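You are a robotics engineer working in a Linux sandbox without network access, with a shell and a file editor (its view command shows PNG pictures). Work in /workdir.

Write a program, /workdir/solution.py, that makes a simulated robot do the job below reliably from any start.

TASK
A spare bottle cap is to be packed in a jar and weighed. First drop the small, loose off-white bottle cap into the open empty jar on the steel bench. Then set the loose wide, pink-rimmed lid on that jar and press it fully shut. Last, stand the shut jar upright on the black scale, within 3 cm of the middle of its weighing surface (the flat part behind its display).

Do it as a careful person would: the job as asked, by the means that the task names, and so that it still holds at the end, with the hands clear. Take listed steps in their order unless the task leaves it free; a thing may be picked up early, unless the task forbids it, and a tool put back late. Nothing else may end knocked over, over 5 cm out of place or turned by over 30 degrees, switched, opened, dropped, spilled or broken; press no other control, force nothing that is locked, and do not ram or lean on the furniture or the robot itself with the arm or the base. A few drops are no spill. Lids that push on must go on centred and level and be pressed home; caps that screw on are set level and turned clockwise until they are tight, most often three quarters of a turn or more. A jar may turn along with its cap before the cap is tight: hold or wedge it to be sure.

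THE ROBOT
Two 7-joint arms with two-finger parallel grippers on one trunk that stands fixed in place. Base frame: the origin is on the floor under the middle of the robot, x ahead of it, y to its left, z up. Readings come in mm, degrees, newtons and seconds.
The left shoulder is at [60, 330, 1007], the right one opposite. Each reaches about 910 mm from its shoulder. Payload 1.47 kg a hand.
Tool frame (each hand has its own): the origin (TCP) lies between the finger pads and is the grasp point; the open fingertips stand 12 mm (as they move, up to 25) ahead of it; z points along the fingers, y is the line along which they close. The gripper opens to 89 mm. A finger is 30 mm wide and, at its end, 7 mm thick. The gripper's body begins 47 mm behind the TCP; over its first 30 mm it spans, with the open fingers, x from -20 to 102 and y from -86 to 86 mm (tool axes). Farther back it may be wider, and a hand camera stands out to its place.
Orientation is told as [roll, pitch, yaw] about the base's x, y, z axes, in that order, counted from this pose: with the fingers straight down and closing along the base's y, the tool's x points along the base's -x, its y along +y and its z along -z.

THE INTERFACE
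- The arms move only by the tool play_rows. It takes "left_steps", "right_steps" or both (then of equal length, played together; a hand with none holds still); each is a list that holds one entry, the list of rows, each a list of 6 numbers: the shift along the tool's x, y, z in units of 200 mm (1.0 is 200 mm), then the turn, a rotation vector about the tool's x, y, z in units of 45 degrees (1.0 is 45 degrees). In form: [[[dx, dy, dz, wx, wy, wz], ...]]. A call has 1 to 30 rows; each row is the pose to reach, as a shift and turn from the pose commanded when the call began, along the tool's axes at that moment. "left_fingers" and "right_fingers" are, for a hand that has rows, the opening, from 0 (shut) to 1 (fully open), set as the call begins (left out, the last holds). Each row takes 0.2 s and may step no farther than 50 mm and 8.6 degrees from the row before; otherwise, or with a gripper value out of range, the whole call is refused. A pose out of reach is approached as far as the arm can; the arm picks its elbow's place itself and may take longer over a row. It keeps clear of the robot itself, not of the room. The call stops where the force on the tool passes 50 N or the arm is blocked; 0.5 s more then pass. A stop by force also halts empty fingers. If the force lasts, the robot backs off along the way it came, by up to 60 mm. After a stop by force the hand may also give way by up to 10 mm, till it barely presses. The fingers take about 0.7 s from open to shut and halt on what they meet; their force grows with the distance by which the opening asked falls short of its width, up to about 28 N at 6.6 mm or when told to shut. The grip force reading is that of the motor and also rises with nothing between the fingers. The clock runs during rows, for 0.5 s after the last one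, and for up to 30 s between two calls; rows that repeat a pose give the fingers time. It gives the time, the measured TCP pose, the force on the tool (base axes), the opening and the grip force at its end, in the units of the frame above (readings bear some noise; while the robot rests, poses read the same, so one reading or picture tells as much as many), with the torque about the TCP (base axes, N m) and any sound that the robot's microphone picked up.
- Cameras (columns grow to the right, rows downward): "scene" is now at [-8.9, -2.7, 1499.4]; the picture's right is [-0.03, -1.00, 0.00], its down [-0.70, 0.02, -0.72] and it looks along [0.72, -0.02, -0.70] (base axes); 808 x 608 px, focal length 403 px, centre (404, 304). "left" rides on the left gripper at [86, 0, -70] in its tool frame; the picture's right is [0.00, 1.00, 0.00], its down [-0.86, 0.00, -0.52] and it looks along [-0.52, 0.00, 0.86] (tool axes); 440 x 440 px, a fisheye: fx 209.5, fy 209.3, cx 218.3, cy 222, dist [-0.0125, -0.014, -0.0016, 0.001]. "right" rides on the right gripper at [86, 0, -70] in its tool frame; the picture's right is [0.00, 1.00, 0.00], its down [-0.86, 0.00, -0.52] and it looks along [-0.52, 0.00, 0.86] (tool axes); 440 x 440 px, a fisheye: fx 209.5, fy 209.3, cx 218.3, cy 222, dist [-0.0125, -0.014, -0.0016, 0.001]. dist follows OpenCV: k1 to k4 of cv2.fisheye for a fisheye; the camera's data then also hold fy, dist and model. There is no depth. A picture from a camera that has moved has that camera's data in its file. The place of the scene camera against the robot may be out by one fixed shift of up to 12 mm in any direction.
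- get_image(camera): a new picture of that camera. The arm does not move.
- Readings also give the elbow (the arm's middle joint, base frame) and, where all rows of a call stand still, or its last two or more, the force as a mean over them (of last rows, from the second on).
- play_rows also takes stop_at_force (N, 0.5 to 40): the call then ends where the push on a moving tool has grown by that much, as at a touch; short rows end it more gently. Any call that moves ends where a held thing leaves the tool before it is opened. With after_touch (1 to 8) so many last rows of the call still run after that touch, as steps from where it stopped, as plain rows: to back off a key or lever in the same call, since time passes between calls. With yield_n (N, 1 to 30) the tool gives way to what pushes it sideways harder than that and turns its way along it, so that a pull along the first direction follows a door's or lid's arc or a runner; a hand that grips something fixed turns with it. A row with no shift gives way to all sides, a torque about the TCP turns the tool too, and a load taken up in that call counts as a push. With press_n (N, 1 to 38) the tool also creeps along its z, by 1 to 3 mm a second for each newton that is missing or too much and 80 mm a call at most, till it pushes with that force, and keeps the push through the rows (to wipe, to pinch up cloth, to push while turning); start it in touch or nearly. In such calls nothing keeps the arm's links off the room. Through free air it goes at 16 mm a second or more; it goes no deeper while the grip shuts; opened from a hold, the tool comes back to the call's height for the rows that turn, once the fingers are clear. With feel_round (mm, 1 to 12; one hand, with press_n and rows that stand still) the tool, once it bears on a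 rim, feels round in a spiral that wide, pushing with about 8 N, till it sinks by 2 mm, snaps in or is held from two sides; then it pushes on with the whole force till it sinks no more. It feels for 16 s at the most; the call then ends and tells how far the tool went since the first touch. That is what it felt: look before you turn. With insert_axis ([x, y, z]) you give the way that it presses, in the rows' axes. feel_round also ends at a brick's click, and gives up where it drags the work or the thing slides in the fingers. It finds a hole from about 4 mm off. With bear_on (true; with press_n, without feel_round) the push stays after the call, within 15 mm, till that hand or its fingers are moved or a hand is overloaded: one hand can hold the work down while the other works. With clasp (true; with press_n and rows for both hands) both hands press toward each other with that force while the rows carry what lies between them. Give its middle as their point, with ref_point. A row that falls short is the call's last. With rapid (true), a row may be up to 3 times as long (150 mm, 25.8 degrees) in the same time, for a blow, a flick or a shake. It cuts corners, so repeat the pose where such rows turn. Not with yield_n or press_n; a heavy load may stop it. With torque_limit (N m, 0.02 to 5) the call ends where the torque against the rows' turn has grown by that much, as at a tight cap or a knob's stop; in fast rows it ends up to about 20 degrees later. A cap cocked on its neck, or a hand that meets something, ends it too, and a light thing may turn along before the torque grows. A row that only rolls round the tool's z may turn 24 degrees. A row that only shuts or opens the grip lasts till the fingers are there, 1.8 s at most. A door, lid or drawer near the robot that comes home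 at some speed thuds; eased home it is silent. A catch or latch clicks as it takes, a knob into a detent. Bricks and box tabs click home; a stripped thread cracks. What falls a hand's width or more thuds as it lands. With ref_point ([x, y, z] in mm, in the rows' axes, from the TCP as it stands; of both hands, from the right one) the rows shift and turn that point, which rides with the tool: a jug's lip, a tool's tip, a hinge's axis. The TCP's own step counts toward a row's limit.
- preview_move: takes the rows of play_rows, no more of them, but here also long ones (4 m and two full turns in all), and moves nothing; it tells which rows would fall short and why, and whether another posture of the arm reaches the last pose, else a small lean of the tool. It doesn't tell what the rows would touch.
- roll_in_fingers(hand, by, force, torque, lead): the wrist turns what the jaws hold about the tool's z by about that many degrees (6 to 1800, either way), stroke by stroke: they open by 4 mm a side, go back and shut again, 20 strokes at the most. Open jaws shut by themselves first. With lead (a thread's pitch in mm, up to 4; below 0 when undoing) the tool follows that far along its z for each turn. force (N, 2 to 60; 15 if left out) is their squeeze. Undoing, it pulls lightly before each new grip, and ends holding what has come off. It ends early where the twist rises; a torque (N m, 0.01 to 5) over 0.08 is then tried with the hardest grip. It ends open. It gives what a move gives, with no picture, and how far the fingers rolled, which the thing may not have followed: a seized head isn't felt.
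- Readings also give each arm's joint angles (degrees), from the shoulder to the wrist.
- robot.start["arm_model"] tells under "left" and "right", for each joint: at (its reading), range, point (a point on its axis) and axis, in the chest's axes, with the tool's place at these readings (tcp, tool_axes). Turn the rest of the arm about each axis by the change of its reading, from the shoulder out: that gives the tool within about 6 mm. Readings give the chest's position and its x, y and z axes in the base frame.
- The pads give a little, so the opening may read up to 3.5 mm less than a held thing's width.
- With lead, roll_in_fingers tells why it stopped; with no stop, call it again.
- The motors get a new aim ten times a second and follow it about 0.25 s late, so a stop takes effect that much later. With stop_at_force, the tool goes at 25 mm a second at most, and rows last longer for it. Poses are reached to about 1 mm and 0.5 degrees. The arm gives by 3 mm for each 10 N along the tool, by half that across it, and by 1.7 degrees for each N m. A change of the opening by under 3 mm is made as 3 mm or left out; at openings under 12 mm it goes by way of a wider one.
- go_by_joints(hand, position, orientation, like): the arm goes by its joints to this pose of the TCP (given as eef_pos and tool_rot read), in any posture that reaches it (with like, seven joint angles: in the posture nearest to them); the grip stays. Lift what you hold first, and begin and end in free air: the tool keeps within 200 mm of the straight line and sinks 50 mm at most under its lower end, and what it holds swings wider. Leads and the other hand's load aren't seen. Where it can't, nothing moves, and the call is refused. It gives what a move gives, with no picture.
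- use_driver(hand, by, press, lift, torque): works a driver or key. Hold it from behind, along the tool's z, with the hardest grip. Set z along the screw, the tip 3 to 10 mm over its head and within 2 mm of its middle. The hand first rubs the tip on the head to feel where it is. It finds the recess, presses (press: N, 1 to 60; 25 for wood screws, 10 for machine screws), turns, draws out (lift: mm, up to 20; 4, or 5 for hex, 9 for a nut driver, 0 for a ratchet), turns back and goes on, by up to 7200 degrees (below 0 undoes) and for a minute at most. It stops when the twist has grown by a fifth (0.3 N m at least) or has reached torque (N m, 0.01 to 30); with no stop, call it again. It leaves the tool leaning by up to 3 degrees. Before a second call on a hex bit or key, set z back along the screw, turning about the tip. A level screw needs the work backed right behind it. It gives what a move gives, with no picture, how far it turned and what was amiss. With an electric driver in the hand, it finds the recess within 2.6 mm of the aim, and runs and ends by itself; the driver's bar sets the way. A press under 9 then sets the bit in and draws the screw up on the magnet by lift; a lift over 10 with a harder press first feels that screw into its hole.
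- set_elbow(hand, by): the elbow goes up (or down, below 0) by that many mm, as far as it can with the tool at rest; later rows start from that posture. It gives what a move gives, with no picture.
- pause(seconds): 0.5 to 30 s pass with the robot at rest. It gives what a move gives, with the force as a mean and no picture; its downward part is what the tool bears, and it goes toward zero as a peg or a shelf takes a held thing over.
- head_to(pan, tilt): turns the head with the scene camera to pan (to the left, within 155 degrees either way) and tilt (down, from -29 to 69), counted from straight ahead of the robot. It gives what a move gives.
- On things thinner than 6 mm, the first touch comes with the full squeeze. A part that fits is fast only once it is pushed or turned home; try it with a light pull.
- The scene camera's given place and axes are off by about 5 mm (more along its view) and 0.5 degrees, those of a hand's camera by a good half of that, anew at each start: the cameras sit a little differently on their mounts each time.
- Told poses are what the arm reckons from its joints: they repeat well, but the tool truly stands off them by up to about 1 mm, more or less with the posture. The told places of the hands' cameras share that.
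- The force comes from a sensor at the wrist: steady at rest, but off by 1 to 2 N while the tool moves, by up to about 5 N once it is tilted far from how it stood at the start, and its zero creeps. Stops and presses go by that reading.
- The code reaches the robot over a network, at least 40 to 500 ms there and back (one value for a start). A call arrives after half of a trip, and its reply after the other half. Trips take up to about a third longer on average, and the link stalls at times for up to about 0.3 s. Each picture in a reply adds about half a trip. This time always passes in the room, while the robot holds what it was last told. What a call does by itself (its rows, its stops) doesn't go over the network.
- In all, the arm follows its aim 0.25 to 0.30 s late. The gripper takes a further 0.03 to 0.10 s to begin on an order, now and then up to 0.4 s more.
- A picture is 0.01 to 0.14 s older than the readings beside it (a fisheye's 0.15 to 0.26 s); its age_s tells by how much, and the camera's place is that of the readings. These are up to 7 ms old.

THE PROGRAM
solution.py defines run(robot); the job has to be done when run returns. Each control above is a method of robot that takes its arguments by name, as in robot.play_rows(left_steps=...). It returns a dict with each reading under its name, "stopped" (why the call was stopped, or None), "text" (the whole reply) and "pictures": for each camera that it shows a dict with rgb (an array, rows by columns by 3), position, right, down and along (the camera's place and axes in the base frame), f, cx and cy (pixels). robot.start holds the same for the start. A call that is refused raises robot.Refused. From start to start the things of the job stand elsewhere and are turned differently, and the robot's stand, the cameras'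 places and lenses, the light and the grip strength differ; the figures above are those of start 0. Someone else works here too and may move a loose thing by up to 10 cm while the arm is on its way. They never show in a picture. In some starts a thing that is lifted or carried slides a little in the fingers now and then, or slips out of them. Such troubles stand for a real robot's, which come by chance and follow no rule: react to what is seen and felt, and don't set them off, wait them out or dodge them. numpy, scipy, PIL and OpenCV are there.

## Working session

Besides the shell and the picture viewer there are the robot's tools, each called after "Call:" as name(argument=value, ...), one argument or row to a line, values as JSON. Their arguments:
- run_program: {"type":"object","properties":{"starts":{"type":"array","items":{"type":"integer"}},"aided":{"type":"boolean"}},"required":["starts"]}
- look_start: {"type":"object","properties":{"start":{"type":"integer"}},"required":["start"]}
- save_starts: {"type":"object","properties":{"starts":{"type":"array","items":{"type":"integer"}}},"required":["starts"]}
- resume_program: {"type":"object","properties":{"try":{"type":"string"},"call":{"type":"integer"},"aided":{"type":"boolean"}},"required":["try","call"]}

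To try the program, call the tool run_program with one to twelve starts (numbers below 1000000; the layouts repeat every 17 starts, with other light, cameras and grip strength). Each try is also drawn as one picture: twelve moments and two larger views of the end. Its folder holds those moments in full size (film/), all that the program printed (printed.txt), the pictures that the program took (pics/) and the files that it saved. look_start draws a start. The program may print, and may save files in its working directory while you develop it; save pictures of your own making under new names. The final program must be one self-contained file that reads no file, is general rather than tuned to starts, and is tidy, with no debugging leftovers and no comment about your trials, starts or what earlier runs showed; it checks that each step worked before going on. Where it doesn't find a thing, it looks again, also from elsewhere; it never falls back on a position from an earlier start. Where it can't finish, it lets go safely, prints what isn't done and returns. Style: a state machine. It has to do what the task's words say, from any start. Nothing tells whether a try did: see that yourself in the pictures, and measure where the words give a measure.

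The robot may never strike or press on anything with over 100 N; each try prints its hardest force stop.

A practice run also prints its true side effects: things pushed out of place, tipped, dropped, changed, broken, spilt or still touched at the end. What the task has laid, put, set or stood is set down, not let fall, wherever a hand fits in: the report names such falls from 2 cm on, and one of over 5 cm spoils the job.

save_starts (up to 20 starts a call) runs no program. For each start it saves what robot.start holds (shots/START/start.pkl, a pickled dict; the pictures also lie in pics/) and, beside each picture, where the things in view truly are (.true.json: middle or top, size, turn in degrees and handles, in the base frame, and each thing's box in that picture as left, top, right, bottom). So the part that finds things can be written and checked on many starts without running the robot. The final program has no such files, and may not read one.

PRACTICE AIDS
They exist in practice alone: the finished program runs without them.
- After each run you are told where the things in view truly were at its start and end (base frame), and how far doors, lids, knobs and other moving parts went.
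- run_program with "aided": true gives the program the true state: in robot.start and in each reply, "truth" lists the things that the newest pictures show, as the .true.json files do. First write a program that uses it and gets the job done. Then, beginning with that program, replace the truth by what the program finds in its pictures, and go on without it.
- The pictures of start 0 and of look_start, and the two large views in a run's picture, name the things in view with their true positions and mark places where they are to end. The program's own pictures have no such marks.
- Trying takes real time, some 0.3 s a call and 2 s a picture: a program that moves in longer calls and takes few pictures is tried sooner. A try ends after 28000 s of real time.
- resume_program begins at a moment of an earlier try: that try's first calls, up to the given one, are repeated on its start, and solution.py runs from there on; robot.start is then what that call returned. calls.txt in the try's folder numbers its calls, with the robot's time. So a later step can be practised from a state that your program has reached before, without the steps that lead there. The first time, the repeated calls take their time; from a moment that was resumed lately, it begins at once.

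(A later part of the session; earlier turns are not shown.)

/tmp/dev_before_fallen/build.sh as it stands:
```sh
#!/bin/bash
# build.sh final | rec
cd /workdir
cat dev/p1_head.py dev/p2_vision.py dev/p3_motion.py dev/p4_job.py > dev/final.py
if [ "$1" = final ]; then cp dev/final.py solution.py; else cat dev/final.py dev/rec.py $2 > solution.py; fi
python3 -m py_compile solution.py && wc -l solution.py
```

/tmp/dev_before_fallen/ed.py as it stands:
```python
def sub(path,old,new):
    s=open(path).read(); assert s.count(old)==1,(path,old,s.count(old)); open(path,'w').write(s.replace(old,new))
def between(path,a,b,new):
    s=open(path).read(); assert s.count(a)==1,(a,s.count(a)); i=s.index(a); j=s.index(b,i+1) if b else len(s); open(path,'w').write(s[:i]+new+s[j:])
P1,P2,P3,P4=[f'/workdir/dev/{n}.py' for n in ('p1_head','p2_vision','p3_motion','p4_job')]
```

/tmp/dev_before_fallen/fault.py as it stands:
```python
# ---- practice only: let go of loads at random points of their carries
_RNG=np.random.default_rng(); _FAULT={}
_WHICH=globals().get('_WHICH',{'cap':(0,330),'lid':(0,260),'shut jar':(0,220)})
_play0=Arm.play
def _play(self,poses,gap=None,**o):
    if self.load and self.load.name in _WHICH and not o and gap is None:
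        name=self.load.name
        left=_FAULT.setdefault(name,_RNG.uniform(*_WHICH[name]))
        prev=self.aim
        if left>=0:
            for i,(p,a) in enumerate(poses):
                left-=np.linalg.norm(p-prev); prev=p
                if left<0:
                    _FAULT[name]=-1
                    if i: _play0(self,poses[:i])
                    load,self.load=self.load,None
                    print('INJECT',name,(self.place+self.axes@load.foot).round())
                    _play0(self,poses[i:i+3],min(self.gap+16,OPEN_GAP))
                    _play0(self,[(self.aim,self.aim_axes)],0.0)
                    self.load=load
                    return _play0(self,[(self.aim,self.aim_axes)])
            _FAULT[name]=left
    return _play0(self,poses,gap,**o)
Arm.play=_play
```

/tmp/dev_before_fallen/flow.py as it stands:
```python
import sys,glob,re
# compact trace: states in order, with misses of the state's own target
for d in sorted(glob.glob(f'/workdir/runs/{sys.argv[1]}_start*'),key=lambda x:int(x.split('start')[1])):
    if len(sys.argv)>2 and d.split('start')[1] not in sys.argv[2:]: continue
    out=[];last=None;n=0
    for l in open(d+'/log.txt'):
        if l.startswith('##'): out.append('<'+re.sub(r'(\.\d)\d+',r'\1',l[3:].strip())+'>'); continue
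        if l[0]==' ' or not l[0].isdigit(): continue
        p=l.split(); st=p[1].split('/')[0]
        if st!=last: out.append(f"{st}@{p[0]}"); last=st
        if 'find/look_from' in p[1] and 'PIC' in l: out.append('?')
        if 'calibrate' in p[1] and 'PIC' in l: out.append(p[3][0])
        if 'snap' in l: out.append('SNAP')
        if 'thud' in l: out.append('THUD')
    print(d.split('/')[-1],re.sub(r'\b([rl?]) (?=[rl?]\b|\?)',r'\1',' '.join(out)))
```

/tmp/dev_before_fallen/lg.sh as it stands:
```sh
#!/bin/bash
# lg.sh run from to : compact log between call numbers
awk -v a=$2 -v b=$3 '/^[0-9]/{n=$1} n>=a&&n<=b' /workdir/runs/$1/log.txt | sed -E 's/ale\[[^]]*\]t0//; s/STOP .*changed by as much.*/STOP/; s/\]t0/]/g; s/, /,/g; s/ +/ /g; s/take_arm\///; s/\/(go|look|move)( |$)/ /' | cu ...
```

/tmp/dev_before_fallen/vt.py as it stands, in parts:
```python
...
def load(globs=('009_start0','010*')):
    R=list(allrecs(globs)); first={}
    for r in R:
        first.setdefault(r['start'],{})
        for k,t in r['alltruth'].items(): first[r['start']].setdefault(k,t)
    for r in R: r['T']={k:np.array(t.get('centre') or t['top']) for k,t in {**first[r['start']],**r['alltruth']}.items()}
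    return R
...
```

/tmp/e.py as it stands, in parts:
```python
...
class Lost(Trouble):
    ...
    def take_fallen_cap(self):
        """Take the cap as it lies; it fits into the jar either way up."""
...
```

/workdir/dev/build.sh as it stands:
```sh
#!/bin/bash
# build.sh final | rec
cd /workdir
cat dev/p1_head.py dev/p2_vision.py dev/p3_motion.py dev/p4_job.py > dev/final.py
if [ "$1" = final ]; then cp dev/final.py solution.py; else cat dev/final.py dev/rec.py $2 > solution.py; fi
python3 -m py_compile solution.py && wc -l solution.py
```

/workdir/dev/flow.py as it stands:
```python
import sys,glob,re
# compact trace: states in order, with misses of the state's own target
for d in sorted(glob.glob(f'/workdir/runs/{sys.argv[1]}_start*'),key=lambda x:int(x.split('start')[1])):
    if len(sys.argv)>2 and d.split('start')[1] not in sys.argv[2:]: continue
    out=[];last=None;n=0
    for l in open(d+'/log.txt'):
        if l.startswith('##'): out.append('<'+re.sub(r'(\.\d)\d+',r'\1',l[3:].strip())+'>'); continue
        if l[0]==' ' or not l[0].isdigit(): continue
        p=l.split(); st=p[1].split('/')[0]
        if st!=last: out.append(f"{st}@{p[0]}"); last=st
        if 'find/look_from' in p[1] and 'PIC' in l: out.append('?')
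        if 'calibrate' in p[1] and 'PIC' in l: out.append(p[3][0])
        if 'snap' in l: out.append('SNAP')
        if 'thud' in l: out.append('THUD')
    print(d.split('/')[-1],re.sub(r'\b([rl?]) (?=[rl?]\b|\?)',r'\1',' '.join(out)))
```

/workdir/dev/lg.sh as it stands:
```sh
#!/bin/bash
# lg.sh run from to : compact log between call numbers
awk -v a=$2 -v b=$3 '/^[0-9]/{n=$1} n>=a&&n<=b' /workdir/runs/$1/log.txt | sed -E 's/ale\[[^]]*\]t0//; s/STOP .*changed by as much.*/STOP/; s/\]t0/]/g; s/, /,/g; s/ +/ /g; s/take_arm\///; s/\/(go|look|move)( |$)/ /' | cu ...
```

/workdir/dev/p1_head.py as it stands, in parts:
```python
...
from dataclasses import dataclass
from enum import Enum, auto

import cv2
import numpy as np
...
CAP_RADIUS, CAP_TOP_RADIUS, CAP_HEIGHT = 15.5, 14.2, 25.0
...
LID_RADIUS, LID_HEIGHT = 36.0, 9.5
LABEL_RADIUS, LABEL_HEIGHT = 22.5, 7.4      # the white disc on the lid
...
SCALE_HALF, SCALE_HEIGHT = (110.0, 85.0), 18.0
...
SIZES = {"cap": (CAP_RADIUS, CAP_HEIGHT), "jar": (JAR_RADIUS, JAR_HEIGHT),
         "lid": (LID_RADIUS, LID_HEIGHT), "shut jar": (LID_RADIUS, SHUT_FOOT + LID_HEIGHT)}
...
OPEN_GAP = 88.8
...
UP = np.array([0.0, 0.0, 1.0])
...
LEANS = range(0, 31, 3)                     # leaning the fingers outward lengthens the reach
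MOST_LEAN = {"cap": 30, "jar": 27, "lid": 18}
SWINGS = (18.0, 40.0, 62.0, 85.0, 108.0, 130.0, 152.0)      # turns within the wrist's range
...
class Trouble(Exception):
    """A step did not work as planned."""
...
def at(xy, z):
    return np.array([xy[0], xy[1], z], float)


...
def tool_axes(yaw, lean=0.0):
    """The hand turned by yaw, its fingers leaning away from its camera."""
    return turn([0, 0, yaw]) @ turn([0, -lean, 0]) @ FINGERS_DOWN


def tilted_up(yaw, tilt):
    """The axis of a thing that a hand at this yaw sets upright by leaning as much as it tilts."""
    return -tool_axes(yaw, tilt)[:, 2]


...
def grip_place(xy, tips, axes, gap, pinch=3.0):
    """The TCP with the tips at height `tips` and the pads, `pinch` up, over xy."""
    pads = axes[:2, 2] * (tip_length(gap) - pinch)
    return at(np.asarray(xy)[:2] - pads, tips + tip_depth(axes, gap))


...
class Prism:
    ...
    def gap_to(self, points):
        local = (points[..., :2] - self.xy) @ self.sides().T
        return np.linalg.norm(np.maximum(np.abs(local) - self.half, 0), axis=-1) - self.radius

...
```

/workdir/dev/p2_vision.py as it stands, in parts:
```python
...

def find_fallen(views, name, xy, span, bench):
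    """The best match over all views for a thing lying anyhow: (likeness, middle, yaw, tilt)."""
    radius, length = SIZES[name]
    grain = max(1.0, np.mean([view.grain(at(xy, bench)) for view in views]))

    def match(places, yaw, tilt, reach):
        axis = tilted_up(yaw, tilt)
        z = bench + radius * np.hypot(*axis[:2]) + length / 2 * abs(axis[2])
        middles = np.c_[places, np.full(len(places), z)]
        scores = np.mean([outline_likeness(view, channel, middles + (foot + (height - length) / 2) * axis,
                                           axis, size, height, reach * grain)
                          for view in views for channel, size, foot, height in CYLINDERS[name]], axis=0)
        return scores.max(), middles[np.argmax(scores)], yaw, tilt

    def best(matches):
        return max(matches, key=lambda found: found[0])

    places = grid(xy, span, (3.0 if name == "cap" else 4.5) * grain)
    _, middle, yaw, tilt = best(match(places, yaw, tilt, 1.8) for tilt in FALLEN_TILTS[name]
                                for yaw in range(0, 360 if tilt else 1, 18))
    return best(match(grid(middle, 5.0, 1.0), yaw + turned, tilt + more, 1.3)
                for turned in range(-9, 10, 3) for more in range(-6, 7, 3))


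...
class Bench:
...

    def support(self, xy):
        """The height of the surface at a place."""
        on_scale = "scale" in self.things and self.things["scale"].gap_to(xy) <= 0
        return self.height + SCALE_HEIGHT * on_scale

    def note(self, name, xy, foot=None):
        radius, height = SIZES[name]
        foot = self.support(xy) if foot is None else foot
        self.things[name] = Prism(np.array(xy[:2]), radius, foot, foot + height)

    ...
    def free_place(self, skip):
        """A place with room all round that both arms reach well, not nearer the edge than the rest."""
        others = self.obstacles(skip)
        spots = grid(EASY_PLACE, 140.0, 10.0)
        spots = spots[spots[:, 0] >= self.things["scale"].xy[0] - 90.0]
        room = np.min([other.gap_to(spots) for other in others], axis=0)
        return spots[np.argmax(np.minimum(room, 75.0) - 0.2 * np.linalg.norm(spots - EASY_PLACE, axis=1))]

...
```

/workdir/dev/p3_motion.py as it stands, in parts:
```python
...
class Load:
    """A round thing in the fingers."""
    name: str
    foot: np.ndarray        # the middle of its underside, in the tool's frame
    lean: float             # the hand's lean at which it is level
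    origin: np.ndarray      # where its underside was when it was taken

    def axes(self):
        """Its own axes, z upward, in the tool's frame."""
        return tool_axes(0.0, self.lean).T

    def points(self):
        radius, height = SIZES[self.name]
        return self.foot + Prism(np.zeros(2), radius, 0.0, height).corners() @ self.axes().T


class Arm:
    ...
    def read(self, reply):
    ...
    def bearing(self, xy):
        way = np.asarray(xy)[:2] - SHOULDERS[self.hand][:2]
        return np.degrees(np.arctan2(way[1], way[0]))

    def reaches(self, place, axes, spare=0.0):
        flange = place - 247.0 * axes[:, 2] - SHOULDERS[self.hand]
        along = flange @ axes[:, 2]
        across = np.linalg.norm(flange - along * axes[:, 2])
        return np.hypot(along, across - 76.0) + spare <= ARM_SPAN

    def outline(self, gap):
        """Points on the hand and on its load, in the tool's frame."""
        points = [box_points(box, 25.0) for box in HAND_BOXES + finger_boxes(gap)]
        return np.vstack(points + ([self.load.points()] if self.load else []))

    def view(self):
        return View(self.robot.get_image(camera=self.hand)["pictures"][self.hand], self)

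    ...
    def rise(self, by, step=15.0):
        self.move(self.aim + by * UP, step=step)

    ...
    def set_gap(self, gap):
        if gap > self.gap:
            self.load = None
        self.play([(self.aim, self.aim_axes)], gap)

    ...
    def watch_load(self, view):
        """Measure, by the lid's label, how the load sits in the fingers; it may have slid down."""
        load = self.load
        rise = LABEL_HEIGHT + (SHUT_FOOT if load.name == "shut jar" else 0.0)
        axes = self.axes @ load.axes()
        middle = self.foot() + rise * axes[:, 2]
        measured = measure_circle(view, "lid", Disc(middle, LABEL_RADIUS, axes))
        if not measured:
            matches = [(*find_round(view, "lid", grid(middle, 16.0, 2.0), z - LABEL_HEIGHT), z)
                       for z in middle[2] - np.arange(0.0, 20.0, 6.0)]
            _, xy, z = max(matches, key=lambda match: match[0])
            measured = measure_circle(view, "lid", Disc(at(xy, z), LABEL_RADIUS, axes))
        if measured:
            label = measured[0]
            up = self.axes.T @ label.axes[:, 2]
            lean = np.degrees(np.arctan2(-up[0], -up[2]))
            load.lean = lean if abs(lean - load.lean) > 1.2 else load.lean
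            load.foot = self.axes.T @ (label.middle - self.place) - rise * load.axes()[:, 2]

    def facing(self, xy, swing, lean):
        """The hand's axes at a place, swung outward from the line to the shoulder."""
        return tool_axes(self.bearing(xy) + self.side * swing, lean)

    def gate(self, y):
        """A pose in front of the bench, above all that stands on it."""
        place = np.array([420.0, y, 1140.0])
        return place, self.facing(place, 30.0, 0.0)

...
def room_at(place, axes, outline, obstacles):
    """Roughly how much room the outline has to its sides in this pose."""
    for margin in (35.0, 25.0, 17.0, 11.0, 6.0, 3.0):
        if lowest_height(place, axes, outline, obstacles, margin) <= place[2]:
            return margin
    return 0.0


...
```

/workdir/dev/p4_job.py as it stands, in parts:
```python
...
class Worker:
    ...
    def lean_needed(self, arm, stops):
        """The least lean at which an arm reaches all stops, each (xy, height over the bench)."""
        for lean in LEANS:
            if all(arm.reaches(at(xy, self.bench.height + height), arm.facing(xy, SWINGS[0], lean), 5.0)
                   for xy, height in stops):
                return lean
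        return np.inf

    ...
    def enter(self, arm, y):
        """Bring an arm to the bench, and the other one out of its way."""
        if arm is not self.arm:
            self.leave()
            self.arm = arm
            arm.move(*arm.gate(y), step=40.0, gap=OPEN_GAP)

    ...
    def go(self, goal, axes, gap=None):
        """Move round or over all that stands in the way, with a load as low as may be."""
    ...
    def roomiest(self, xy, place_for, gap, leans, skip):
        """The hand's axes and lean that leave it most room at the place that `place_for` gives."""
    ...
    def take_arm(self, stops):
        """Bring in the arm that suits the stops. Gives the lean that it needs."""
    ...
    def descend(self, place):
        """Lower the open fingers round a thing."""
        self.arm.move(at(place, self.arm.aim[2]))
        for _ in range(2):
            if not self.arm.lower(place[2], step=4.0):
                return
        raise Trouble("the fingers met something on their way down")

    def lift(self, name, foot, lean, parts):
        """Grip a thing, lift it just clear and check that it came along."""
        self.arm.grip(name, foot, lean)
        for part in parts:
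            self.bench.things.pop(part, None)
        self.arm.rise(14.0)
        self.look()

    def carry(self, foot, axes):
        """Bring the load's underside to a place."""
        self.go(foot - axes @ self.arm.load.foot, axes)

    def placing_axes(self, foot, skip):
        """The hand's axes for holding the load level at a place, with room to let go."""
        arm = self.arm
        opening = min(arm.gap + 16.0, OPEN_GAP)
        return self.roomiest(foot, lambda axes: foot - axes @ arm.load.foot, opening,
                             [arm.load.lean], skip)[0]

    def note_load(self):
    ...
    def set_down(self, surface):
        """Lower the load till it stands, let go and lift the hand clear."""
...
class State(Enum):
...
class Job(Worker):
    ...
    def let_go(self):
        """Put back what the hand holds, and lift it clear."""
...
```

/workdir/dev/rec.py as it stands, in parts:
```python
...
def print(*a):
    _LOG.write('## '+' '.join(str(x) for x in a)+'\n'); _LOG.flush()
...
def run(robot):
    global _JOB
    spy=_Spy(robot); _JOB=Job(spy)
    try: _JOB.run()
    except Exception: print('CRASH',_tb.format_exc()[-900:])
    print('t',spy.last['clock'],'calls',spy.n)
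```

```bash
cd /workdir/dev; sed -n 371,700p p4_job.py; echo ------; cat fault.py; echo -----; cat rec.py; cat fl.sh; cat ed.py
```

```text
            spots.sort(key=lambda spot: distance(spot, arm.foot()), reverse=not good)
            outline, obstacles = arm.outline(arm.gap), bench.obstacles()
            for spot in spots:
                place = spot - axes @ arm.load.foot
                if arm.reaches(place, axes) and room_at(place, axes, outline, obstacles) > 5.0:
                    break
            else:
                raise NoRoom("there is no room to look at the jar")
            self.carry(spot, axes)
            good = "jar" in self.look()[1] and (bench.rim is not None or attempt >= 2)
            if good and distance(jar, bench.things["jar"].xy) < 6.0:
                return axes
        raise Trouble("the jar was not found near its last place")

    def fetch_cap(self):
        bench = self.bench
        stops = [(bench.things["cap"].xy, 65.0), (bench.things["jar"].xy, 105.0)]
        if self.best_arm(stops)[1] > MOST_LEAN["lid"] >= self.best_arm(stops[:1])[1]:
            return State.MOVE_JAR
        lean = self.take_arm(stops)
        self.look_from(stops[1][0], (0.0, 0.0), bench.height + 130.0, 20.0)
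        self.find("jar")
        if distance(stops[1][0], bench.things["jar"].xy) > 30.0:
            return State.FETCH_CAP
        axes, lean = self.hover_over("cap", CAP_GRIP, 58.0, lean, ("cap",))
        cap = bench.things["cap"]
        self.descend(grip_place(cap.xy, cap.foot + CAP_GRIP, axes, 2 * CAP_RADIUS, 6.0))
        self.lift("cap", at(cap.xy, cap.foot), lean, ("cap",))
        self.cap_lifted = True
        return State.DROP_CAP

    def drop_cap(self):
        """Let the cap go in the jar's mouth; the fingers have no room to open inside."""
        arm, bench = self.arm, self.bench
        axes = self.sight_jar(JAR_HEIGHT + 12.0, 75.0)
        jar = bench.things["jar"].xy
        self.carry(at(jar, bench.height + JAR_HEIGHT + 16.0), axes)
        if "jar" in self.look()[1] and distance(jar, bench.things["jar"].xy) > 5.0:
            return State.DROP_CAP
        if arm.lower(bench.height + JAR_HEIGHT + 3.0 + tip_depth(axes, arm.gap)):
            arm.rise(20.0)
            raise Trouble("the cap met the jar's rim")
        self.bench.note("cap", jar)
        arm.set_gap(arm.gap + 15.0)
        arm.rise(25.0)
        return State.CHECK_CAP

    def check_cap(self):
        """The cap cannot be told from the jar's white inside, so feel for it."""
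        bench = self.bench
        lean = self.take_arm([(bench.things["jar"].xy, 100.0)])
        axes, _ = self.hover_over("jar", JAR_HEIGHT, OPEN_GAP, lean, ("jar", "cap"))
        arm = self.arm
        probe = grip_place(bench.things["jar"].xy, bench.height + 16.0, axes, 0.0, 14.0)
        arm.move(at(probe, bench.height + JAR_HEIGHT + 12.0 + tip_depth(axes, 0.0)), gap=0.0)
        arm.set_gap(0.0)
        for force in (2.0, 4.0):
            touched = arm.lower(probe[2], force, step=2.0)
            depth = bench.height + JAR_HEIGHT - arm.tips()
            if not touched or depth > 8.0:
                break
        arm.rise(depth + 20.0)
        if not touched or depth < 8.0:
            raise Lost("cap", "was not felt in the jar")
        self.packed = True
        del bench.things["cap"]
        return State.FETCH_LID

    def fetch_lid(self):
        bench = self.bench
        stops = [(bench.things["lid"].xy, 45.0), (bench.things["jar"].xy, 95.0)]
        if self.best_arm(stops)[1] > MOST_LEAN["lid"] >= self.best_arm(stops[:1])[1]:
            if not bench.covered():
                return State.MOVE_JAR
        sightings = []
        skip = ("lid", "jar") if bench.covered() else ("lid",)
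        axes, lean = self.hover_over("lid", 1.0, OPEN_GAP, self.take_arm(stops), skip, sightings)
        arm, lid = self.arm, bench.things["lid"]
        foot = lid.foot
        if abs(foot - bench.height) < 4.0:
            # The lid is so flat that the bench's height is first felt beside it.
            arm.move(at(grip_place(lid.xy, foot, axes, 2 * LID_RADIUS), arm.aim[2]))
            for _ in range(3):
                touched = arm.lower(foot - 8.0 + tip_depth(axes, OPEN_GAP))
                if arm.tips() < foot + 4.0:
                    break
            if not touched or arm.tips() > foot + 4.0:
                raise Trouble("the fingers did not come down beside the lid")
            foot = bench.height = arm.tips()
            arm.move(grip_place(lid.xy, foot + 1.0, axes, 2 * LID_RADIUS))
            self.study(self.look()[0], sightings)
            if distance(lid.xy, bench.things["lid"].xy) > 4.0:
                raise Trouble("the lid has been moved")
            self.refit(sightings)
        else:
            self.descend(grip_place(lid.xy, foot + 1.0, axes, 2 * LID_RADIUS))
        covered = bench.covered()
        empty = arm.weight() if covered else None
        self.lift("lid", at(lid.xy, foot), lean, ("lid",))
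        if covered and arm.weight() - empty > JAR_WEIGHT / 2:
            # The jar has come along, so the lid is fast on it.
            self.set_down(foot)
            self.shut = True
            return State.FETCH_JAR
        return State.SEAT_LID

    def tap(self, xy, yaw):
        """Set the held lid lightly on the rim, level and centred on xy. Gives its foot or None."""
        arm, bench = self.arm, self.bench
        axes = tool_axes(yaw, arm.load.lean)
        arm.settle(at(xy, bench.height + JAR_HEIGHT + 3.0) - axes @ arm.load.foot, axes)
        touched = arm.lower(arm.place[2] - 12.0, force=1.5, step=1.0)
        arm.watch_load(arm.view())
        return arm.foot() if touched else None

    def seat_lid(self):
        """Tap the lid on the rim, each time at the likeliest middle left, till it slides over."""
        arm, bench = self.arm, self.bench
        shifts = grid((0.0, 0.0), 3.5, 0.25)

        def fits(shift):
            return special.expit((0.65 - np.linalg.norm(shifts - shift, axis=-1)) / 0.35)

        axes = self.sight_jar(JAR_HEIGHT + 10.0, 88.0)
        yaw = np.degrees(np.arctan2(-axes[0, 1], axes[1, 1]))
        jar = bench.things["jar"].xy
        self.carry(at(jar, bench.height + JAR_HEIGHT + 10.0), axes)
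        arm.watch_load(arm.view())
        arm.snapped = False
        belief = 1.0 / (1.0 + np.sum(shifts ** 2, axis=1) / 0.9 ** 2) ** 2
        for _ in range(10):
            foot = self.tap(jar + shifts[np.argmax(fits(shifts[:, None]) @ belief)], yaw)
            if foot is not None and abs(foot[2] - bench.height - SEATED_FOOT) < 1.8:
                bench.note("lid", foot, foot[2])
                arm.set_gap(OPEN_GAP)
                arm.rise(25.0)
                return State.PRESS_LID
            if foot is None:
                break
            belief *= 1.0 - fits(foot[:2] - jar)
            arm.rise(3.0)
        arm.rise(bench.height + JAR_HEIGHT + 10.0 - arm.foot()[2])
        return State.SEAT_LID

    def press_lid(self):
        """Press the seated lid home with the shut fingertips."""
        bench = self.bench
        lean = self.take_arm([(bench.things["lid"].xy, 100.0)])
        axes, lean = self.hover_over("lid", LID_HEIGHT, OPEN_GAP, lean, ("lid", "jar"))
        arm, lid = self.arm, bench.things["lid"]
        if not (bench.label and bench.label[0].tilt() < 2.5
                and abs(lid.foot - bench.height - SEATED_FOOT) < 2.2):
            return State.FETCH_LID
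        # With a lean, the fingertips' lower corner does the pressing.
        spot = lid.xy + np.sign(axes[2, 0]) * min(lean * 5.0, 14.0) * axes[:2, 0]
        above = grip_place(spot, lid.top + 6.0, axes, 0.0, 0.0)
        arm.move(at(above, max(arm.aim[2], above[2] + 4.0)))
        arm.set_gap(0.0)

        arm.move(above)
        for force in (12.0, 22.0, 32.0):
            arm.lower(above[2] - 16.0 - force, force, step=1.0)
            top = arm.tips() - bench.height
            arm.move(above)
            if arm.snapped:
                break
        arm.rise(20.0)
        self.shut = arm.snapped and abs(top - SHUT_FOOT - LID_HEIGHT) < 3.0
        return State.FETCH_JAR if self.shut else State.FETCH_LID

    def fetch_jar(self):
        bench = self.bench
        stops = [(bench.things["lid"].xy, 95.0), (bench.pan(), 95.0)]
        if self.best_arm(stops)[1] > MOST_LEAN["jar"]:
            return State.MOVE_JAR
        bench.note("jar", bench.things["lid"].xy)
        lean = self.take_arm(stops)
        self.look_from(bench.things["scale"].xy, (-100.0, 0.0), bench.height + 160.0, 20.0)
        self.take_jar("shut jar", "lid", lean)
        return State.SET_JAR

    def set_jar(self):
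        """Carry the jar to the weighing surface, making sure of the scale's place on the way."""
        bench = self.bench
        height = bench.height + SCALE_HEIGHT
        for _ in range(4):
            pan = bench.pan()
            axes = self.placing_axes(at(pan, height), ("scale",))
            self.carry(at(pan - 25.0 * heading(bench.things["scale"].yaw), height + 18.0), axes)
            if "scale" not in self.look()[1]:
                self.carry(at(pan - 50.0 * heading(bench.things["scale"].yaw), height + 25.0), axes)
                if "scale" not in self.look()[1]:
                    raise Trouble("the scale was not found near its last place")
            if distance(pan, bench.pan()) < 12.0:
                break
        else:
            raise Trouble("the scale does not stay in one place")
        middle = (pan + bench.pan()) / 2
        self.carry(at(middle, height + 18.0), self.placing_axes(at(middle, height), ("scale",)))
        if not self.set_down(height):
            raise Trouble("the jar did not meet the scale where it should")
        return State.CHECK_JAR

    def check_jar(self):
        """See that the shut jar stands upright in the middle of the weighing surface."""
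        bench = self.bench
        self.look_from(bench.pan(), (-60.0, 0.0), bench.height + 150.0, 20.0)
        self.find("lid")
        if not bench.covered():
            self.shut = False
        elif not bench.label or bench.label[0].tilt() > 5.0 or self.off_pan() > 15.0:
            return State.FETCH_JAR
        return State.SURVEY

    def let_go(self):
        """Put back what the hand holds, and lift it clear."""
        arm, bench = self.arm, self.bench
        if arm is None:
            return
        if arm.load and arm.gap > 2 * SIZES[arm.load.name][0] - 12.0:
            origin = arm.load.origin
            try:
                self.look()
                self.carry(origin + 10.0 * UP, self.placing_axes(origin, ("jar", "scale")))
                self.set_down(origin[2])
            except (Trouble, self.robot.Refused):
                if arm.load and arm.gap > 2 * SIZES[arm.load.name][0] - 12.0:
                    self.set_down(bench.support(arm.foot()))
        if arm.load:
            self.note_load()
            arm.load = None
        if 3.0 < arm.gap < OPEN_GAP - 3.0:
            arm.set_gap(arm.gap + 16.0)
        arm.rise(max(bench.height + 110.0 - arm.place[2], 5.0))
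        arm.set_gap(OPEN_GAP)

    def recover(self):
        self.let_go()
        if self.arm:
            self.arm.failures += 1
            self.look()
            if isinstance(self.trouble, Lost):
                return State.FIND_FALLEN
            if isinstance(self.trouble, NoRoom) and self.arm.failures % 2:
                return State.MOVE_JAR
        return State.SURVEY

    def find_fallen(self):
        """Look from all sides at the place where a thing was lost, to see how it lies."""
        bench = self.bench
        part = "lid" if self.trouble.name == "shut jar" else self.trouble.name
        name = "shut jar" if part == "lid" and self.shut else part
        if name not in FALLEN_TILTS or part not in bench.things:
            return State.SURVEY
        xy, views = bench.things[part].xy, []
        for shift, swing in (((0.0, -70.0), 20.0), ((20.0, 0.0), 20.0), ((0.0, 70.0), 20.0), ((0.0, 0.0), 120.0)):
            view, _ = self.look_from(xy, shift, bench.height + 60.0 + self.search_span / 2, swing)
            if view and part == "lid" and bench.label and bench.label[0].tilt() < 12.0:
                return State.SURVEY
            if view:
                views.append(View(view.lens, self.arm))
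                for other in bench.obstacles(("cap",)) if name == "cap" else ():
                    views[-1].hide(other.corners(), 1)
        if len(views) < 2:
            return State.SURVEY
        score, *pose = find_fallen(views, name, xy, self.search_span, bench.height)
        if score < 0.45:
            self.search_span = min(self.search_span + 70.0, 2 * MOVED_BY)
            return State.SURVEY
        self.fallen = name, *pose
        bench.note(part, pose[0], bench.height + SHUT_FOOT * (name == "shut jar"))
        return State.TAKE_FALLEN_CAP if name == "cap" else State.SET_UPRIGHT

    def take_fallen_cap(self):
        """Take the cap as it lies; it fits into the jar either way up."""
        bench, gap = self.bench, 64.0
        xy = bench.things["cap"].xy
        needed = self.take_arm([(xy, 65.0), (bench.things["jar"].xy, 105.0)])

        def grip(axes):
            return grip_place(xy, bench.height + 13.0, axes, 2 * CAP_RADIUS, 6.0)

        axes, _ = self.roomiest(xy, grip, gap, LEANS, ("cap", "lid"))
        self.go(grip(axes) + 45.0 * UP, axes, gap)
        self.descend(grip(axes))
        self.lift("cap", at(xy, bench.height), needed, ("cap",))
        return State.DROP_CAP

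    def set_upright(self):
        """Take the fallen lid or jar by the lid's rim, turn it up and set it down at a free place."""
        bench = self.bench
        name, middle, yaw, tilt = self.fallen
        axis, length = tilted_up(yaw, tilt), SIZES[name][1]
        rim, parts = middle + max(length / 2 - LID_HEIGHT, 0.0) * axis, {"lid", name.split()[-1]}
        options = []
        for arm in self.arms:
            for lean in range(-12, 19, 6):
                axes = tool_axes(yaw, lean)
                place = grip_place(rim, max(rim[2] - 12.0, bench.support(rim) + 3.0), axes, 2 * LID_RADIUS, 12.0)
                swing = arm.side * (yaw - arm.bearing(rim)) % 360.0
                room = room_at(place, axes, arm.outline(OPEN_GAP), bench.obstacles(parts))
                if room and 12.0 < swing < 205.0 and lean + tilt < 92.0 and arm.reaches(place + 50.0 * UP, axes):
                    options.append((room - 0.5 * abs(lean + max(tilt - 70.0, 0.0)), arm, place, axes, lean))
        if not options:
            raise Trouble(f"neither hand can get at the fallen {name}")
        _, arm, place, axes, lean = max(options, key=lambda option: option[0])
        self.enter(arm, rim[1])
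        self.go(place + 60.0 * UP, axes, OPEN_GAP)
        self.descend(place)
        self.lift(name, middle - length / 2 * axis, lean + tilt, parts)
        arm.rise(25.0)
        # Turned only most of the way, it rocks upright by itself.
        spot = bench.free_place(parts)
        axes = arm.facing(spot, SWINGS[0], min(arm.load.lean, 52.0 if name == "lid" else 60.0))
        self.carry(at(spot, bench.height + 35.0), axes)
        self.set_down(bench.height)
        return State.SURVEY


def run(robot):
    Job(robot).run()
------
# ---- practice only: let go of loads near the jar's rim or the scale's edge
_RNG=np.random.default_rng(); _FAULT={}
_WHICH=globals().get('_WHICH',('cap','lid','shut jar'))
_play0=Arm.play
def _due(self,p,a):
    name=self.load.name; foot=p+a@self.load.foot; T=_JOB.bench.things
    if name=='shut jar': return T['scale'].gap_to(foot)<_FAULT.setdefault(name,_RNG.uniform(15,55))
    return 'jar' in T and distance(foot,T['jar'].xy)<_FAULT.setdefault(name,_RNG.uniform(35,72))
def _play(self,poses,gap=None,**o):
    if self.load and self.load.name in _WHICH and not o and gap is None and _FAULT.get(self.load.name)!=-1 and len(poses)>2:
        for i,(p,a) in enumerate(poses):
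            if _due(self,p,a):
                _FAULT[self.load.name]=-1
                if i: _play0(self,poses[:i])
                load,self.load=self.load,None
                print('INJECT',load.name,(self.place+self.axes@load.foot).round())
                _play0(self,poses[i:i+3],min(self.gap+16,OPEN_GAP))
                _play0(self,[(self.aim+15*UP,self.aim_axes)])
                _play0(self,[(self.aim,self.aim_axes)],0.0)
                self.load=load
                return _play0(self,[(self.aim,self.aim_axes)])
    return _play0(self,poses,gap,**o)
Arm.play=_play
-----
# ---- practice wrapper: logging
import pickle as _pk, sys as _sys, builtins as _bi, traceback as _tb
TRUTH={}; _LOG=open('log.txt','w')
def print(*a):
    _LOG.write('## '+' '.join(str(x) for x in a)+'\n'); _LOG.flush()
def _note(*a):
    _LOG.write('   '+' '.join(str(x) for x in a)+'\n'); _LOG.flush()
np.set_printoptions(suppress=True,precision=1,linewidth=200)
class _Spy:
    def __init__(s,r): s._r=r; s.start=r.start; s.Refused=r.Refused; s.n=0; s.last=r.start; s._t(r.start)
    def _t(s,rep):
        for t in rep.get('truth') or []:
            if t['name']=='lid' and t['size'][0]<60: continue
            TRUTH[t['name']]=t
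    def __getattr__(s,name):
        f=getattr(s._r,name)
        def call(**kw):
            stack=[]; fr=_sys._getframe(1)
            while fr and fr.f_code.co_name!='run':
                stack.append(fr.f_code.co_name); fr=fr.f_back
            tag='/'.join([x for x in stack[::-1] if x not in ('play','follow','view')][:5])
            s.n+=1
            try: rep=f(**kw)
            except s.Refused as e:
                _LOG.write(f"{s.n} {tag} REFUSED {e}\n"); raise
            s._t(rep)
            if name=='get_image':
                c=kw['camera']; tr={t['name'] if t['name']!='lid' or t['size'][0]>60 else 'mlid':t for t in rep.get('truth') or []}
                rd={k:v for k,v in s.last.items() if k.startswith(c+'_') or k=='clock'}
                arm=[a for a in _JOB.arms if a.hand==c]
                _pk.dump(dict(n=s.n,tag=tag,cam=c,pic=rep['pictures'][c],truth=tr,alltruth=dict(TRUTH),read=rd,mount=arm[0].mount if arm else None),open('rec.pkl','ab'))
                _LOG.write(f"{s.n} {tag} PIC {c} "+' '.join(f"{k[-3:]}{tr[k]['centre']}t{tr[k].get('tilt')}" for k in ('aloe gel cap','lid','used cream jar','kitchen scale') if k in tr).replace('.0','')+'\n')
            else:
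                s.last=rep
                h='left' if 'left_steps' in kw or kw.get('hand')=='left' else 'right'
                _LOG.write(f"{s.n} {tag} t{rep['clock']} {h[0]} {rep[h+'_eef_pos']} {rep[h+'_tool_rot']} F{rep[h+'_force']} {'T'+str(rep[h+'_ft_torque']) if 'tap' in tag else ''} g{rep[h+'_finger_gap']} {'STOP '+rep['stopped'][27:120] if rep['stopped'] else ''} {rep.get('heard') or ''}\n")
            _LOG.flush()
            return rep
        return call
def _wrap(cls,name,show):
    f=getattr(cls,name) if cls else globals()[name]
    def g(*a,**k):
        r=f(*a,**k); show(r,*a); return r
    setattr(cls,name,g) if cls else globals().__setitem__(name,g)
_SC=[]; _MC=[None]
_wrap(None,'measure_circle',lambda r,*a:_MC.append(r and round(r[0].tilt(),1)))
_wrap(None,'find_round',lambda r,v,n,*a:_SC.append(f"{n[0]}{r[0]:.2f}"))
def _obs(r,b,v,names,*a):
    _note('saw',' '.join(f"{n}{b.things[n].xy}"+(f"h{b.things[n].foot-b.height:.1f}"+(f"t{b.label[0].tilt():.1f}" if b.label else '~') if n=='lid' else '') for n in sorted(r)),'missed',sorted(set(names)-r),' '.join(_SC)); _SC.clear()
_wrap(Bench,'observe',_obs)
_wrap(Arm,'watch_load',lambda r,a,v:_note('load',a.load.foot,'lean',round(float(a.load.lean),1),'foot',a.foot(),'tilt',_MC[-1]))
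_wrap(None,'fit_mount',lambda r,st:_note('mount',r[0],round(r[1],2),[len(x[1]) for x in st]))
_wrap(None,'find_fallen',lambda r,v,n,*a:print('fallen',n,len(v),round(float(r[0]),2),*r[1:]))
_wrap(Arm,'weight',lambda r,a:print('weight',r))
_wrap(Job,'tap',lambda r,j,xy,yaw:print('tap',None if r is None else r-at(j.bench.things['jar'].xy,j.bench.height)))
def run(robot):
    global _JOB
    spy=_Spy(robot); _JOB=Job(spy)
    try: _JOB.run()
    except Exception: print('CRASH',_tb.format_exc()[-900:])
    print('t',spy.last['clock'],'calls',spy.n)
#!/bin/bash
python3 /workdir/dev/flow.py "$@" | sed -E 's/<tap [^>]*>/t/g; s/The shut jar stands on the scale./OK/; s/survey@1 fetch_cap@[56] r+ //; s/recover@[0-9]+ survey@[0-9]+/R/g; s/slipped out of the fingers/slip/g; s/was not found near its last place/nf/g; s/<[A-Z_]+: (the )?/</g; s/  +/ /g; s/\.( |\])/\1/g; s/ (check_cap|drop_cap|press_lid|check_jar|recover)@[0-9]+//g;s/_start/_/' | cut -c1-${W:-900}
def sub(path,old,new):
    s=open(path).read(); assert s.count(old)==1,(path,old,s.count(old)); open(path,'w').write(s.replace(old,new))
def between(path,a,b,new):
    s=open(path).read(); assert s.count(a)==1,(a,s.count(a)); i=s.index(a); j=s.index(b,i+1) if b else len(s); open(path,'w').write(s[:i]+new+s[j:])
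P1,P2,P3,P4=[f'/workdir/dev/{n}.py' for n in ('p1_head','p2_vision','p3_motion','p4_job')]
```

```bash
cd /workdir; ls runs | tail -8; W=1500 dev/fl.sh 018 133; echo; for r in 015 016; do echo $r $(cat runs/${r}_*/log.txt | grep -c '^   load') $(cat runs/${r}_*/log.txt | grep '^   load' | grep -c 'tilt None'); done; python3 - <<'E'
import pickle,glob
s=pickle.load(open(glob.glob('shots/*/start.pkl')[0],'rb'))
for j in s['arm_model']['right']['joints'] if 'joints' in s['arm_model']['right'] else s['arm_model']['right'].items(): print(j)
E
```

```text
017_start136
017_start137
018_start132
018_start133
018_start134
018_start135
018_start137
018_start138
018_133 <INJECT cap [639 -64 943]> <cap slip> find_fallen@41 <fallen cap 4 0.6 [ 666 -118.2 894.1] 9 -6.0> take_fallen_cap@49 fetch_lid@70 seat_lid@81 <INJECT lid [638 -60 945]> <lid slip> find_fallen@91 <fallen lid 4 0.7 [636.8 -45.1 914.1] 99 62.0> set_upright@99 survey@117 fetch_lid@122 llllllllllllllllll <left camera's pictures of the lid do not agree> <left hand has no free way> <left hand has no free way> move_jar@165 llllllllllllllllll <left camera's pictures of the lid do not agree> <left hand has no free way> <left hand has no free way> <left hand has no free way> <left hand has no free way> <left hand has no free way> <left hand has no free way> <left hand has no free way> <left hand has no free way> <left hand has no free way> <left hand has no free way> <left hand has no free way> move_jar@234 <left hand did not get where it was sent> R <left hand did not get where it was sent> R fetch_lid@247 seat_lid@259 t t t t t t t t t t t t t t t t t t t t t t t t t t t t t t t t t t t t t t t t t t t t t t t t t t t t t t t t t t t t finish@582 <Not done: pressing the lid shut; standing the jar on the scale> <t 778.1 calls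 592>

015 106 10
016 132 7
('at', [51.47, -12.83, -14.11, 87.75, -3.28, 104.74, -143.05])
('range', [[-175.0, 175.0], [-116.0, 118.0], [-175.0, 175.0], [-3.0, 181.0], [-175.0, 175.0], [-95.0, 178.0], [-175.0, 175.0]])
('point', [[60.0, -330.0, 0.0], [60.0, -330.0, 0.0], [19.5, -380.9, 285.7], [60.4, -350.1, 297.0], [312.3, -166.4, 458.7], [312.3, -166.4, 458.7], [373.1, -121.0, 361.6]])
('axis', [[0.0, 0.0, 1.0], [-0.7823, 0.6229, 0.0], [-0.1384, -0.1738, 0.975], [-0.6107, 0.79, 0.0541], [0.7737, 0.5807, 0.2535], [-0.6, 0.8, -0.0012], [0.0, -0.0015, -1.0]])
('slides', [False, False, False, False, False, False, False])
('tcp', [373.1, -121.2, 211.8])
('tool_axes', [[-1.0, 0.0013, 0.0], [0.0013, 1.0, -0.0015], [0.0, -0.0015, -1.0]])
```

```bash
cd /workdir; grep -B2 'tilt None' runs/015_*/log.txt runs/016_*/log.txt | grep PIC | cut -c1-150 | sed 's/runs\///' | awk '{print $1,$2}' ; dev/lg.sh runs/018_start133 155 175 170
```

```text
015_start111/log.txt-151 fetch_jar/take_jar/lift/look
015_start111/log.txt-153 set_jar/look
015_start111/log.txt-156 set_jar/set_down
015_start112/log.txt-98 fetch_jar/take_jar/lift/look
015_start113/log.txt-102 set_jar/look
015_start113/log.txt-105 set_jar/set_down
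015_start113/log.txt-107 set_jar/set_down
015_start118/log.txt-116 fetch_jar/take_jar/lift/look
015_start118/log.txt-118 set_jar/look
015_start118/log.txt-121 set_jar/set_down
016_start123/log.txt-85 fetch_jar/take_jar/lift/look
016_start123/log.txt-87 set_jar/look
016_start123/log.txt-90 set_jar/set_down
016_start124/log.txt-100 fetch_jar/take_jar/lift/look
016_start124/log.txt-102 set_jar/look
016_start124/log.txt-105 set_jar/set_down
016_start125/log.txt-104 fetch_jar/take_jar/lift/lookawk: fatal: cannot open file `/workdir/runs/runs/018_start133/log.txt' for reading: No such file or directory
```

```bash
cd /workdir; dev/lg.sh 018_start133 157 168 170
```

```text
157 recover/let_go/set_gap/_play t252.1 l [543.1,-158.0,990.6] [-0.1,-8.9,19.0] F[-0.1,-0.4,-0.9] g88.9 
158 recover PIC left lid[545,-91,885]t180 jar[628,-9,905] 
 saw lid[545. -93.3]h0.0~ missed ['jar'] l0.44 l0.44 l0.13 j0.37
## SURVEY: the left hand has no free way
159 recover/let_go/rise/move/_play t253.9 l [543.1,-157.8,995.6] [-0.1,-8.9,19.0] F[-0.4,-0.4,-0.8] g88.9 
160 recover/let_go/set_gap/_play t254.8 l [543.1,-157.7,995.7] [-0.1,-8.9,19.0] F[-0.4,-0.3,-0.8] g88.9 
161 recover PIC left lid[545,-91,885]t180 jar[628,-9,905] 
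 saw lid[544. -93.3]h0.0~ missed ['jar'] l0.42 l0.42 l0.10 j0.30
## SURVEY: the left hand has no free way
162 recover/let_go/rise/move/_play t256.7 l [543.2,-158.0,1000.8] [-0.1,-8.9,19.0] F[-0.4,-0.3,-0.9] g88.9 
163 recover/let_go/set_gap/_play t257.6 l [543.2,-157.9,1000.7] [-0.1,-8.9,19.0] F[-0.4,-0.3,-0.9] g88.9 
164 recover PIC left lid[545,-91,885]t180 jar[628,-9,905] 
 saw lid[544.5 -91.8]h0.0~ missed ['jar'] l0.43 l0.43 l0.11 j0.31
165 move_jar/calibrate/look_from t260.4 l [520.5,-83.0,995.2] [0.1,0.0,-21.0] F[-0.5,-0.5,-0.8] g88.9 
166 move_jar/calibrate/look_from PIC left lid[545,-91,885]t180 jar[628,-9,905] 
 saw lid[543.5 -93.8]h0.0~ missed ['jar'] l0.44 l0.44 l0.10 j0.29
167 move_jar/calibrate/find PIC left lid[545,-91,885]t180 jar[628,-9,905] 
 saw lid[544. -94.3]h0.0~ missed ['jar'] l0.45 l0.45 l0.10 j0.31
168 move_jar/calibrate/look_from t263.4 l [568.8,-28.8,955.0] [0.1,0.0,-21.0] F[-0.5,-0.4,-0.6] g88.9 
```

```bash
cd /workdir/dev; cat > /tmp/e1.py <<'E'
exec(open('/workdir/dev/ed.py').read())
sub(P1,'''MOST_LEAN = {''','''LEAN_LIMITS = (-45.0, 33.0)                 # beyond these, the hand's body meets the bench
MOST_LEAN = {''')
sub(P1,'''    """The axis of a thing that a hand at this yaw sets upright by leaning as much as it tilts."""''',
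'''    """The axis of a thing that tilts toward the camera's side of a hand at this yaw."""''')

# vision: the floor under a fallen thing may differ from place to place
sub(P2,'''def find_fallen(views, name, xy, span, bench):
    """The best match over all views for a thing lying anyhow: (likeness, middle, yaw, tilt)."""
    radius, length = SIZES[name]
    grain = max(1.0, np.mean([view.grain(at(xy, bench)) for view in views]))
''','''def find_fallen(views, name, xy, span, floor):
    """The best match over all views for a thing lying anyhow: (likeness, middle, yaw, tilt).

    `floor` gives the height of the surface at each place.
    """
    radius, length = SIZES[name]
    grain = max(1.0, np.mean([view.grain(at(xy, floor(xy))) for view in views]))
''')
sub(P2,'''        z = bench + radius * np.hypot(*axis[:2]) + length / 2 * abs(axis[2])
        middles = np.c_[places, np.full(len(places), z)]
''','''        middles = np.c_[places, floor(places) + radius * np.hypot(*axis[:2]) + length / 2 * abs(axis[2])]
''')
sub(P2,'''    def support(self, xy):
        """The height of the surface at a place."""
        on_scale = "scale" in self.things and self.things["scale"].gap_to(xy) <= 0
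        return self.height + SCALE_HEIGHT * on_scale
''','''    def support(self, xy):
        """The height of the surface at a place."""
        on_scale = "scale" in self.things and self.things["scale"].gap_to(xy) <= 0
        return self.height + SCALE_HEIGHT * on_scale

    def support_for_cap(self, xy):
        """As `support`; the cap is small enough to lie on the lid, too."""
        return self.support(xy) + LABEL_HEIGHT * (self.things["lid"].gap_to(xy) < -6.0)
''')

between(P3,'''        """Measure, by the lid's label, how the load sits''','''        load = self.load
        rise''','''        """Measure, by the lid's label, how the load sits in the fingers. False if that fails."""
''')
between(P3,'''        if measured:
            label = measured[0]''','''    def facing(''','''        if not measured:
            return False
        label = measured[0]
        up = self.axes.T @ label.axes[:, 2]
        lean = np.degrees(np.arctan2(-up[0], -up[2]))
        load.lean = lean if abs(lean - load.lean) > 1.2 else load.lean
        load.foot = self.axes.T @ (label.middle - self.place) - rise * load.axes()[:, 2]
        return True

''')
sub(P3,'''        place = np.array([420.0, y, 1140.0])
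''','''        place = np.array([420.0, self.side * max(self.side * y, -90.0), 1140.0])
''')
sub(P3,'''    origin: np.ndarray      # where its underside was when it was taken
''','''    home: np.ndarray        # where its underside goes if it has to be put back
''')

sub(P4,'''        """The hand's axes for holding the load level at a place, with room to let go."""
        arm = self.arm
        opening = min(arm.gap + 16.0, OPEN_GAP)
        return self.roomiest(foot, lambda axes: foot - axes @ arm.load.foot, opening,
                             [arm.load.lean], skip)[0]
''','''        """The hand's axes for holding the load as level as may be at a place, with room to let go."""
        arm = self.arm
        opening, lean = min(arm.gap + 16.0, OPEN_GAP), np.clip(arm.load.lean, *LEAN_LIMITS)
        return self.roomiest(foot, lambda axes: foot - axes @ arm.load.foot, opening, [lean], skip)[0]
''')
sub(P4,'''        arm.watch_load(arm.view())
        arm.snapped = False
''','''        if not (arm.watch_load(arm.view()) and LEAN_LIMITS[0] < arm.load.lean < LEAN_LIMITS[1]):
            raise Trouble("the lid is not held with its label up")
        arm.snapped = False
''')
sub(P4,'''            origin = arm.load.origin
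''','''            home = arm.load.home
''')
sub(P4,'''                self.carry(origin + 10.0 * UP, self.placing_axes(origin, ("jar", "scale")))
                self.set_down(origin[2])
''','''                self.carry(home + 20.0 * UP, self.placing_axes(home, ("jar", "scale")))
                self.set_down(home[2])
''')
sub(P4,'''        arm.rise(max(bench.height + 110.0 - arm.place[2], 5.0))
        arm.set_gap(OPEN_GAP)
''','''        arm.rise(max(bench.height + 110.0 - arm.place[2], 0.0))
        arm.set_gap(OPEN_GAP)
''')
sub(P4,'''bench.obstacles(("cap",)) if name == "cap" else ():''','''bench.obstacles(("cap", "lid")) if name == "cap" else ():''')
sub(P4,'''        score, *pose = find_fallen(views, name, xy, self.search_span, bench.height)
        if score < 0.45:
''','''        floor = bench.support_for_cap if name == "cap" else bench.support
        score, *pose = find_fallen(views, name, xy, self.search_span, floor)
        if score < 0.5:
''')
between(P4,'''    def take_fallen_cap(self):''','''def run(robot):''','''    def take_fallen_cap(self):
        """Take the cap as it lies; it fits into the jar either way up."""
        bench, gap = self.bench, 64.0
        xy = bench.things["cap"].xy
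        foot = bench.support_for_cap(xy)
        self.take_arm([(xy, 65.0), (bench.things["jar"].xy, 105.0)])

        def grip(axes):
            return grip_place(xy, foot + 12.0, axes, 2 * CAP_RADIUS, 6.0)

        axes, lean = self.roomiest(xy, grip, gap, LEANS, ("cap", "lid"))
        self.go(grip(axes) + 45.0 * UP, axes, gap)
        self.descend(grip(axes))
        self.lift("cap", at(xy, foot), self.lean_needed(self.arm, [(bench.things["jar"].xy, 105.0)]), ("cap",))
        return State.DROP_CAP

    def rim_grips(self, rim, yaw, tilt, skip):
        """The ways to take a tilted lid by its rim: (merit, arm, place, axes, the lean to level it)."""
        tips, obstacles = max(rim[2] - 12.0, self.bench.support(rim) + 3.0), self.bench.obstacles(skip)
        for arm, (way, slant), lean in product(self.arms, ((yaw, -tilt), (yaw + 180.0, tilt)), range(-42, 31, 6)):
            axes, level = tool_axes(way, lean), lean + slant
            place = grip_place(rim, tips, axes, 2 * LID_RADIUS, 12.0)
            swing = arm.side * (way - arm.bearing(rim)) % 360.0
            # A thing that is let go with a little tilt left rocks upright by itself.
            left = abs(level - np.clip(level, *LEAN_LIMITS))
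            if 12.0 < swing < 192.0 and left < 25.0 and arm.reaches(place + 50.0 * UP, axes):
                room = room_at(place, axes, arm.outline(OPEN_GAP), obstacles)
                if room:
                    yield room - 0.2 * (abs(lean) + abs(level)) - left + 8.0 * (arm is self.arm), arm, place, axes, level

    def set_upright(self):
        """Take the fallen lid or jar by the lid's rim, turn it up and set it down at a free place."""
        name, middle, yaw, tilt = self.fallen
        axis, length, parts = tilted_up(yaw, tilt), SIZES[name][1], {"lid", name.split()[-1]}
        rim = middle + (length - LID_HEIGHT) / 2 * axis
        grips = list(self.rim_grips(rim, yaw, tilt, parts))
        if not grips:
            raise Trouble(f"neither hand can get at the fallen {name}")
        _, arm, place, axes, level = max(grips, key=lambda grip: grip[0])
        self.enter(arm, rim[1])
        self.go(place + 50.0 * UP, axes, OPEN_GAP)
        self.descend(place)
        self.lift(name, middle - length / 2 * axis, level, parts)
        arm.load.home = at(self.bench.free_place(parts), self.bench.height)
        arm.rise(25.0)
        self.let_go()
        return State.SURVEY


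''')
sub(P1,'''from enum import Enum, auto
''','''from enum import Enum, auto
from itertools import product
''')
E
python3 /tmp/e1.py && ./build.sh rec dev/fault.py
```

```text
1661 solution.py
```

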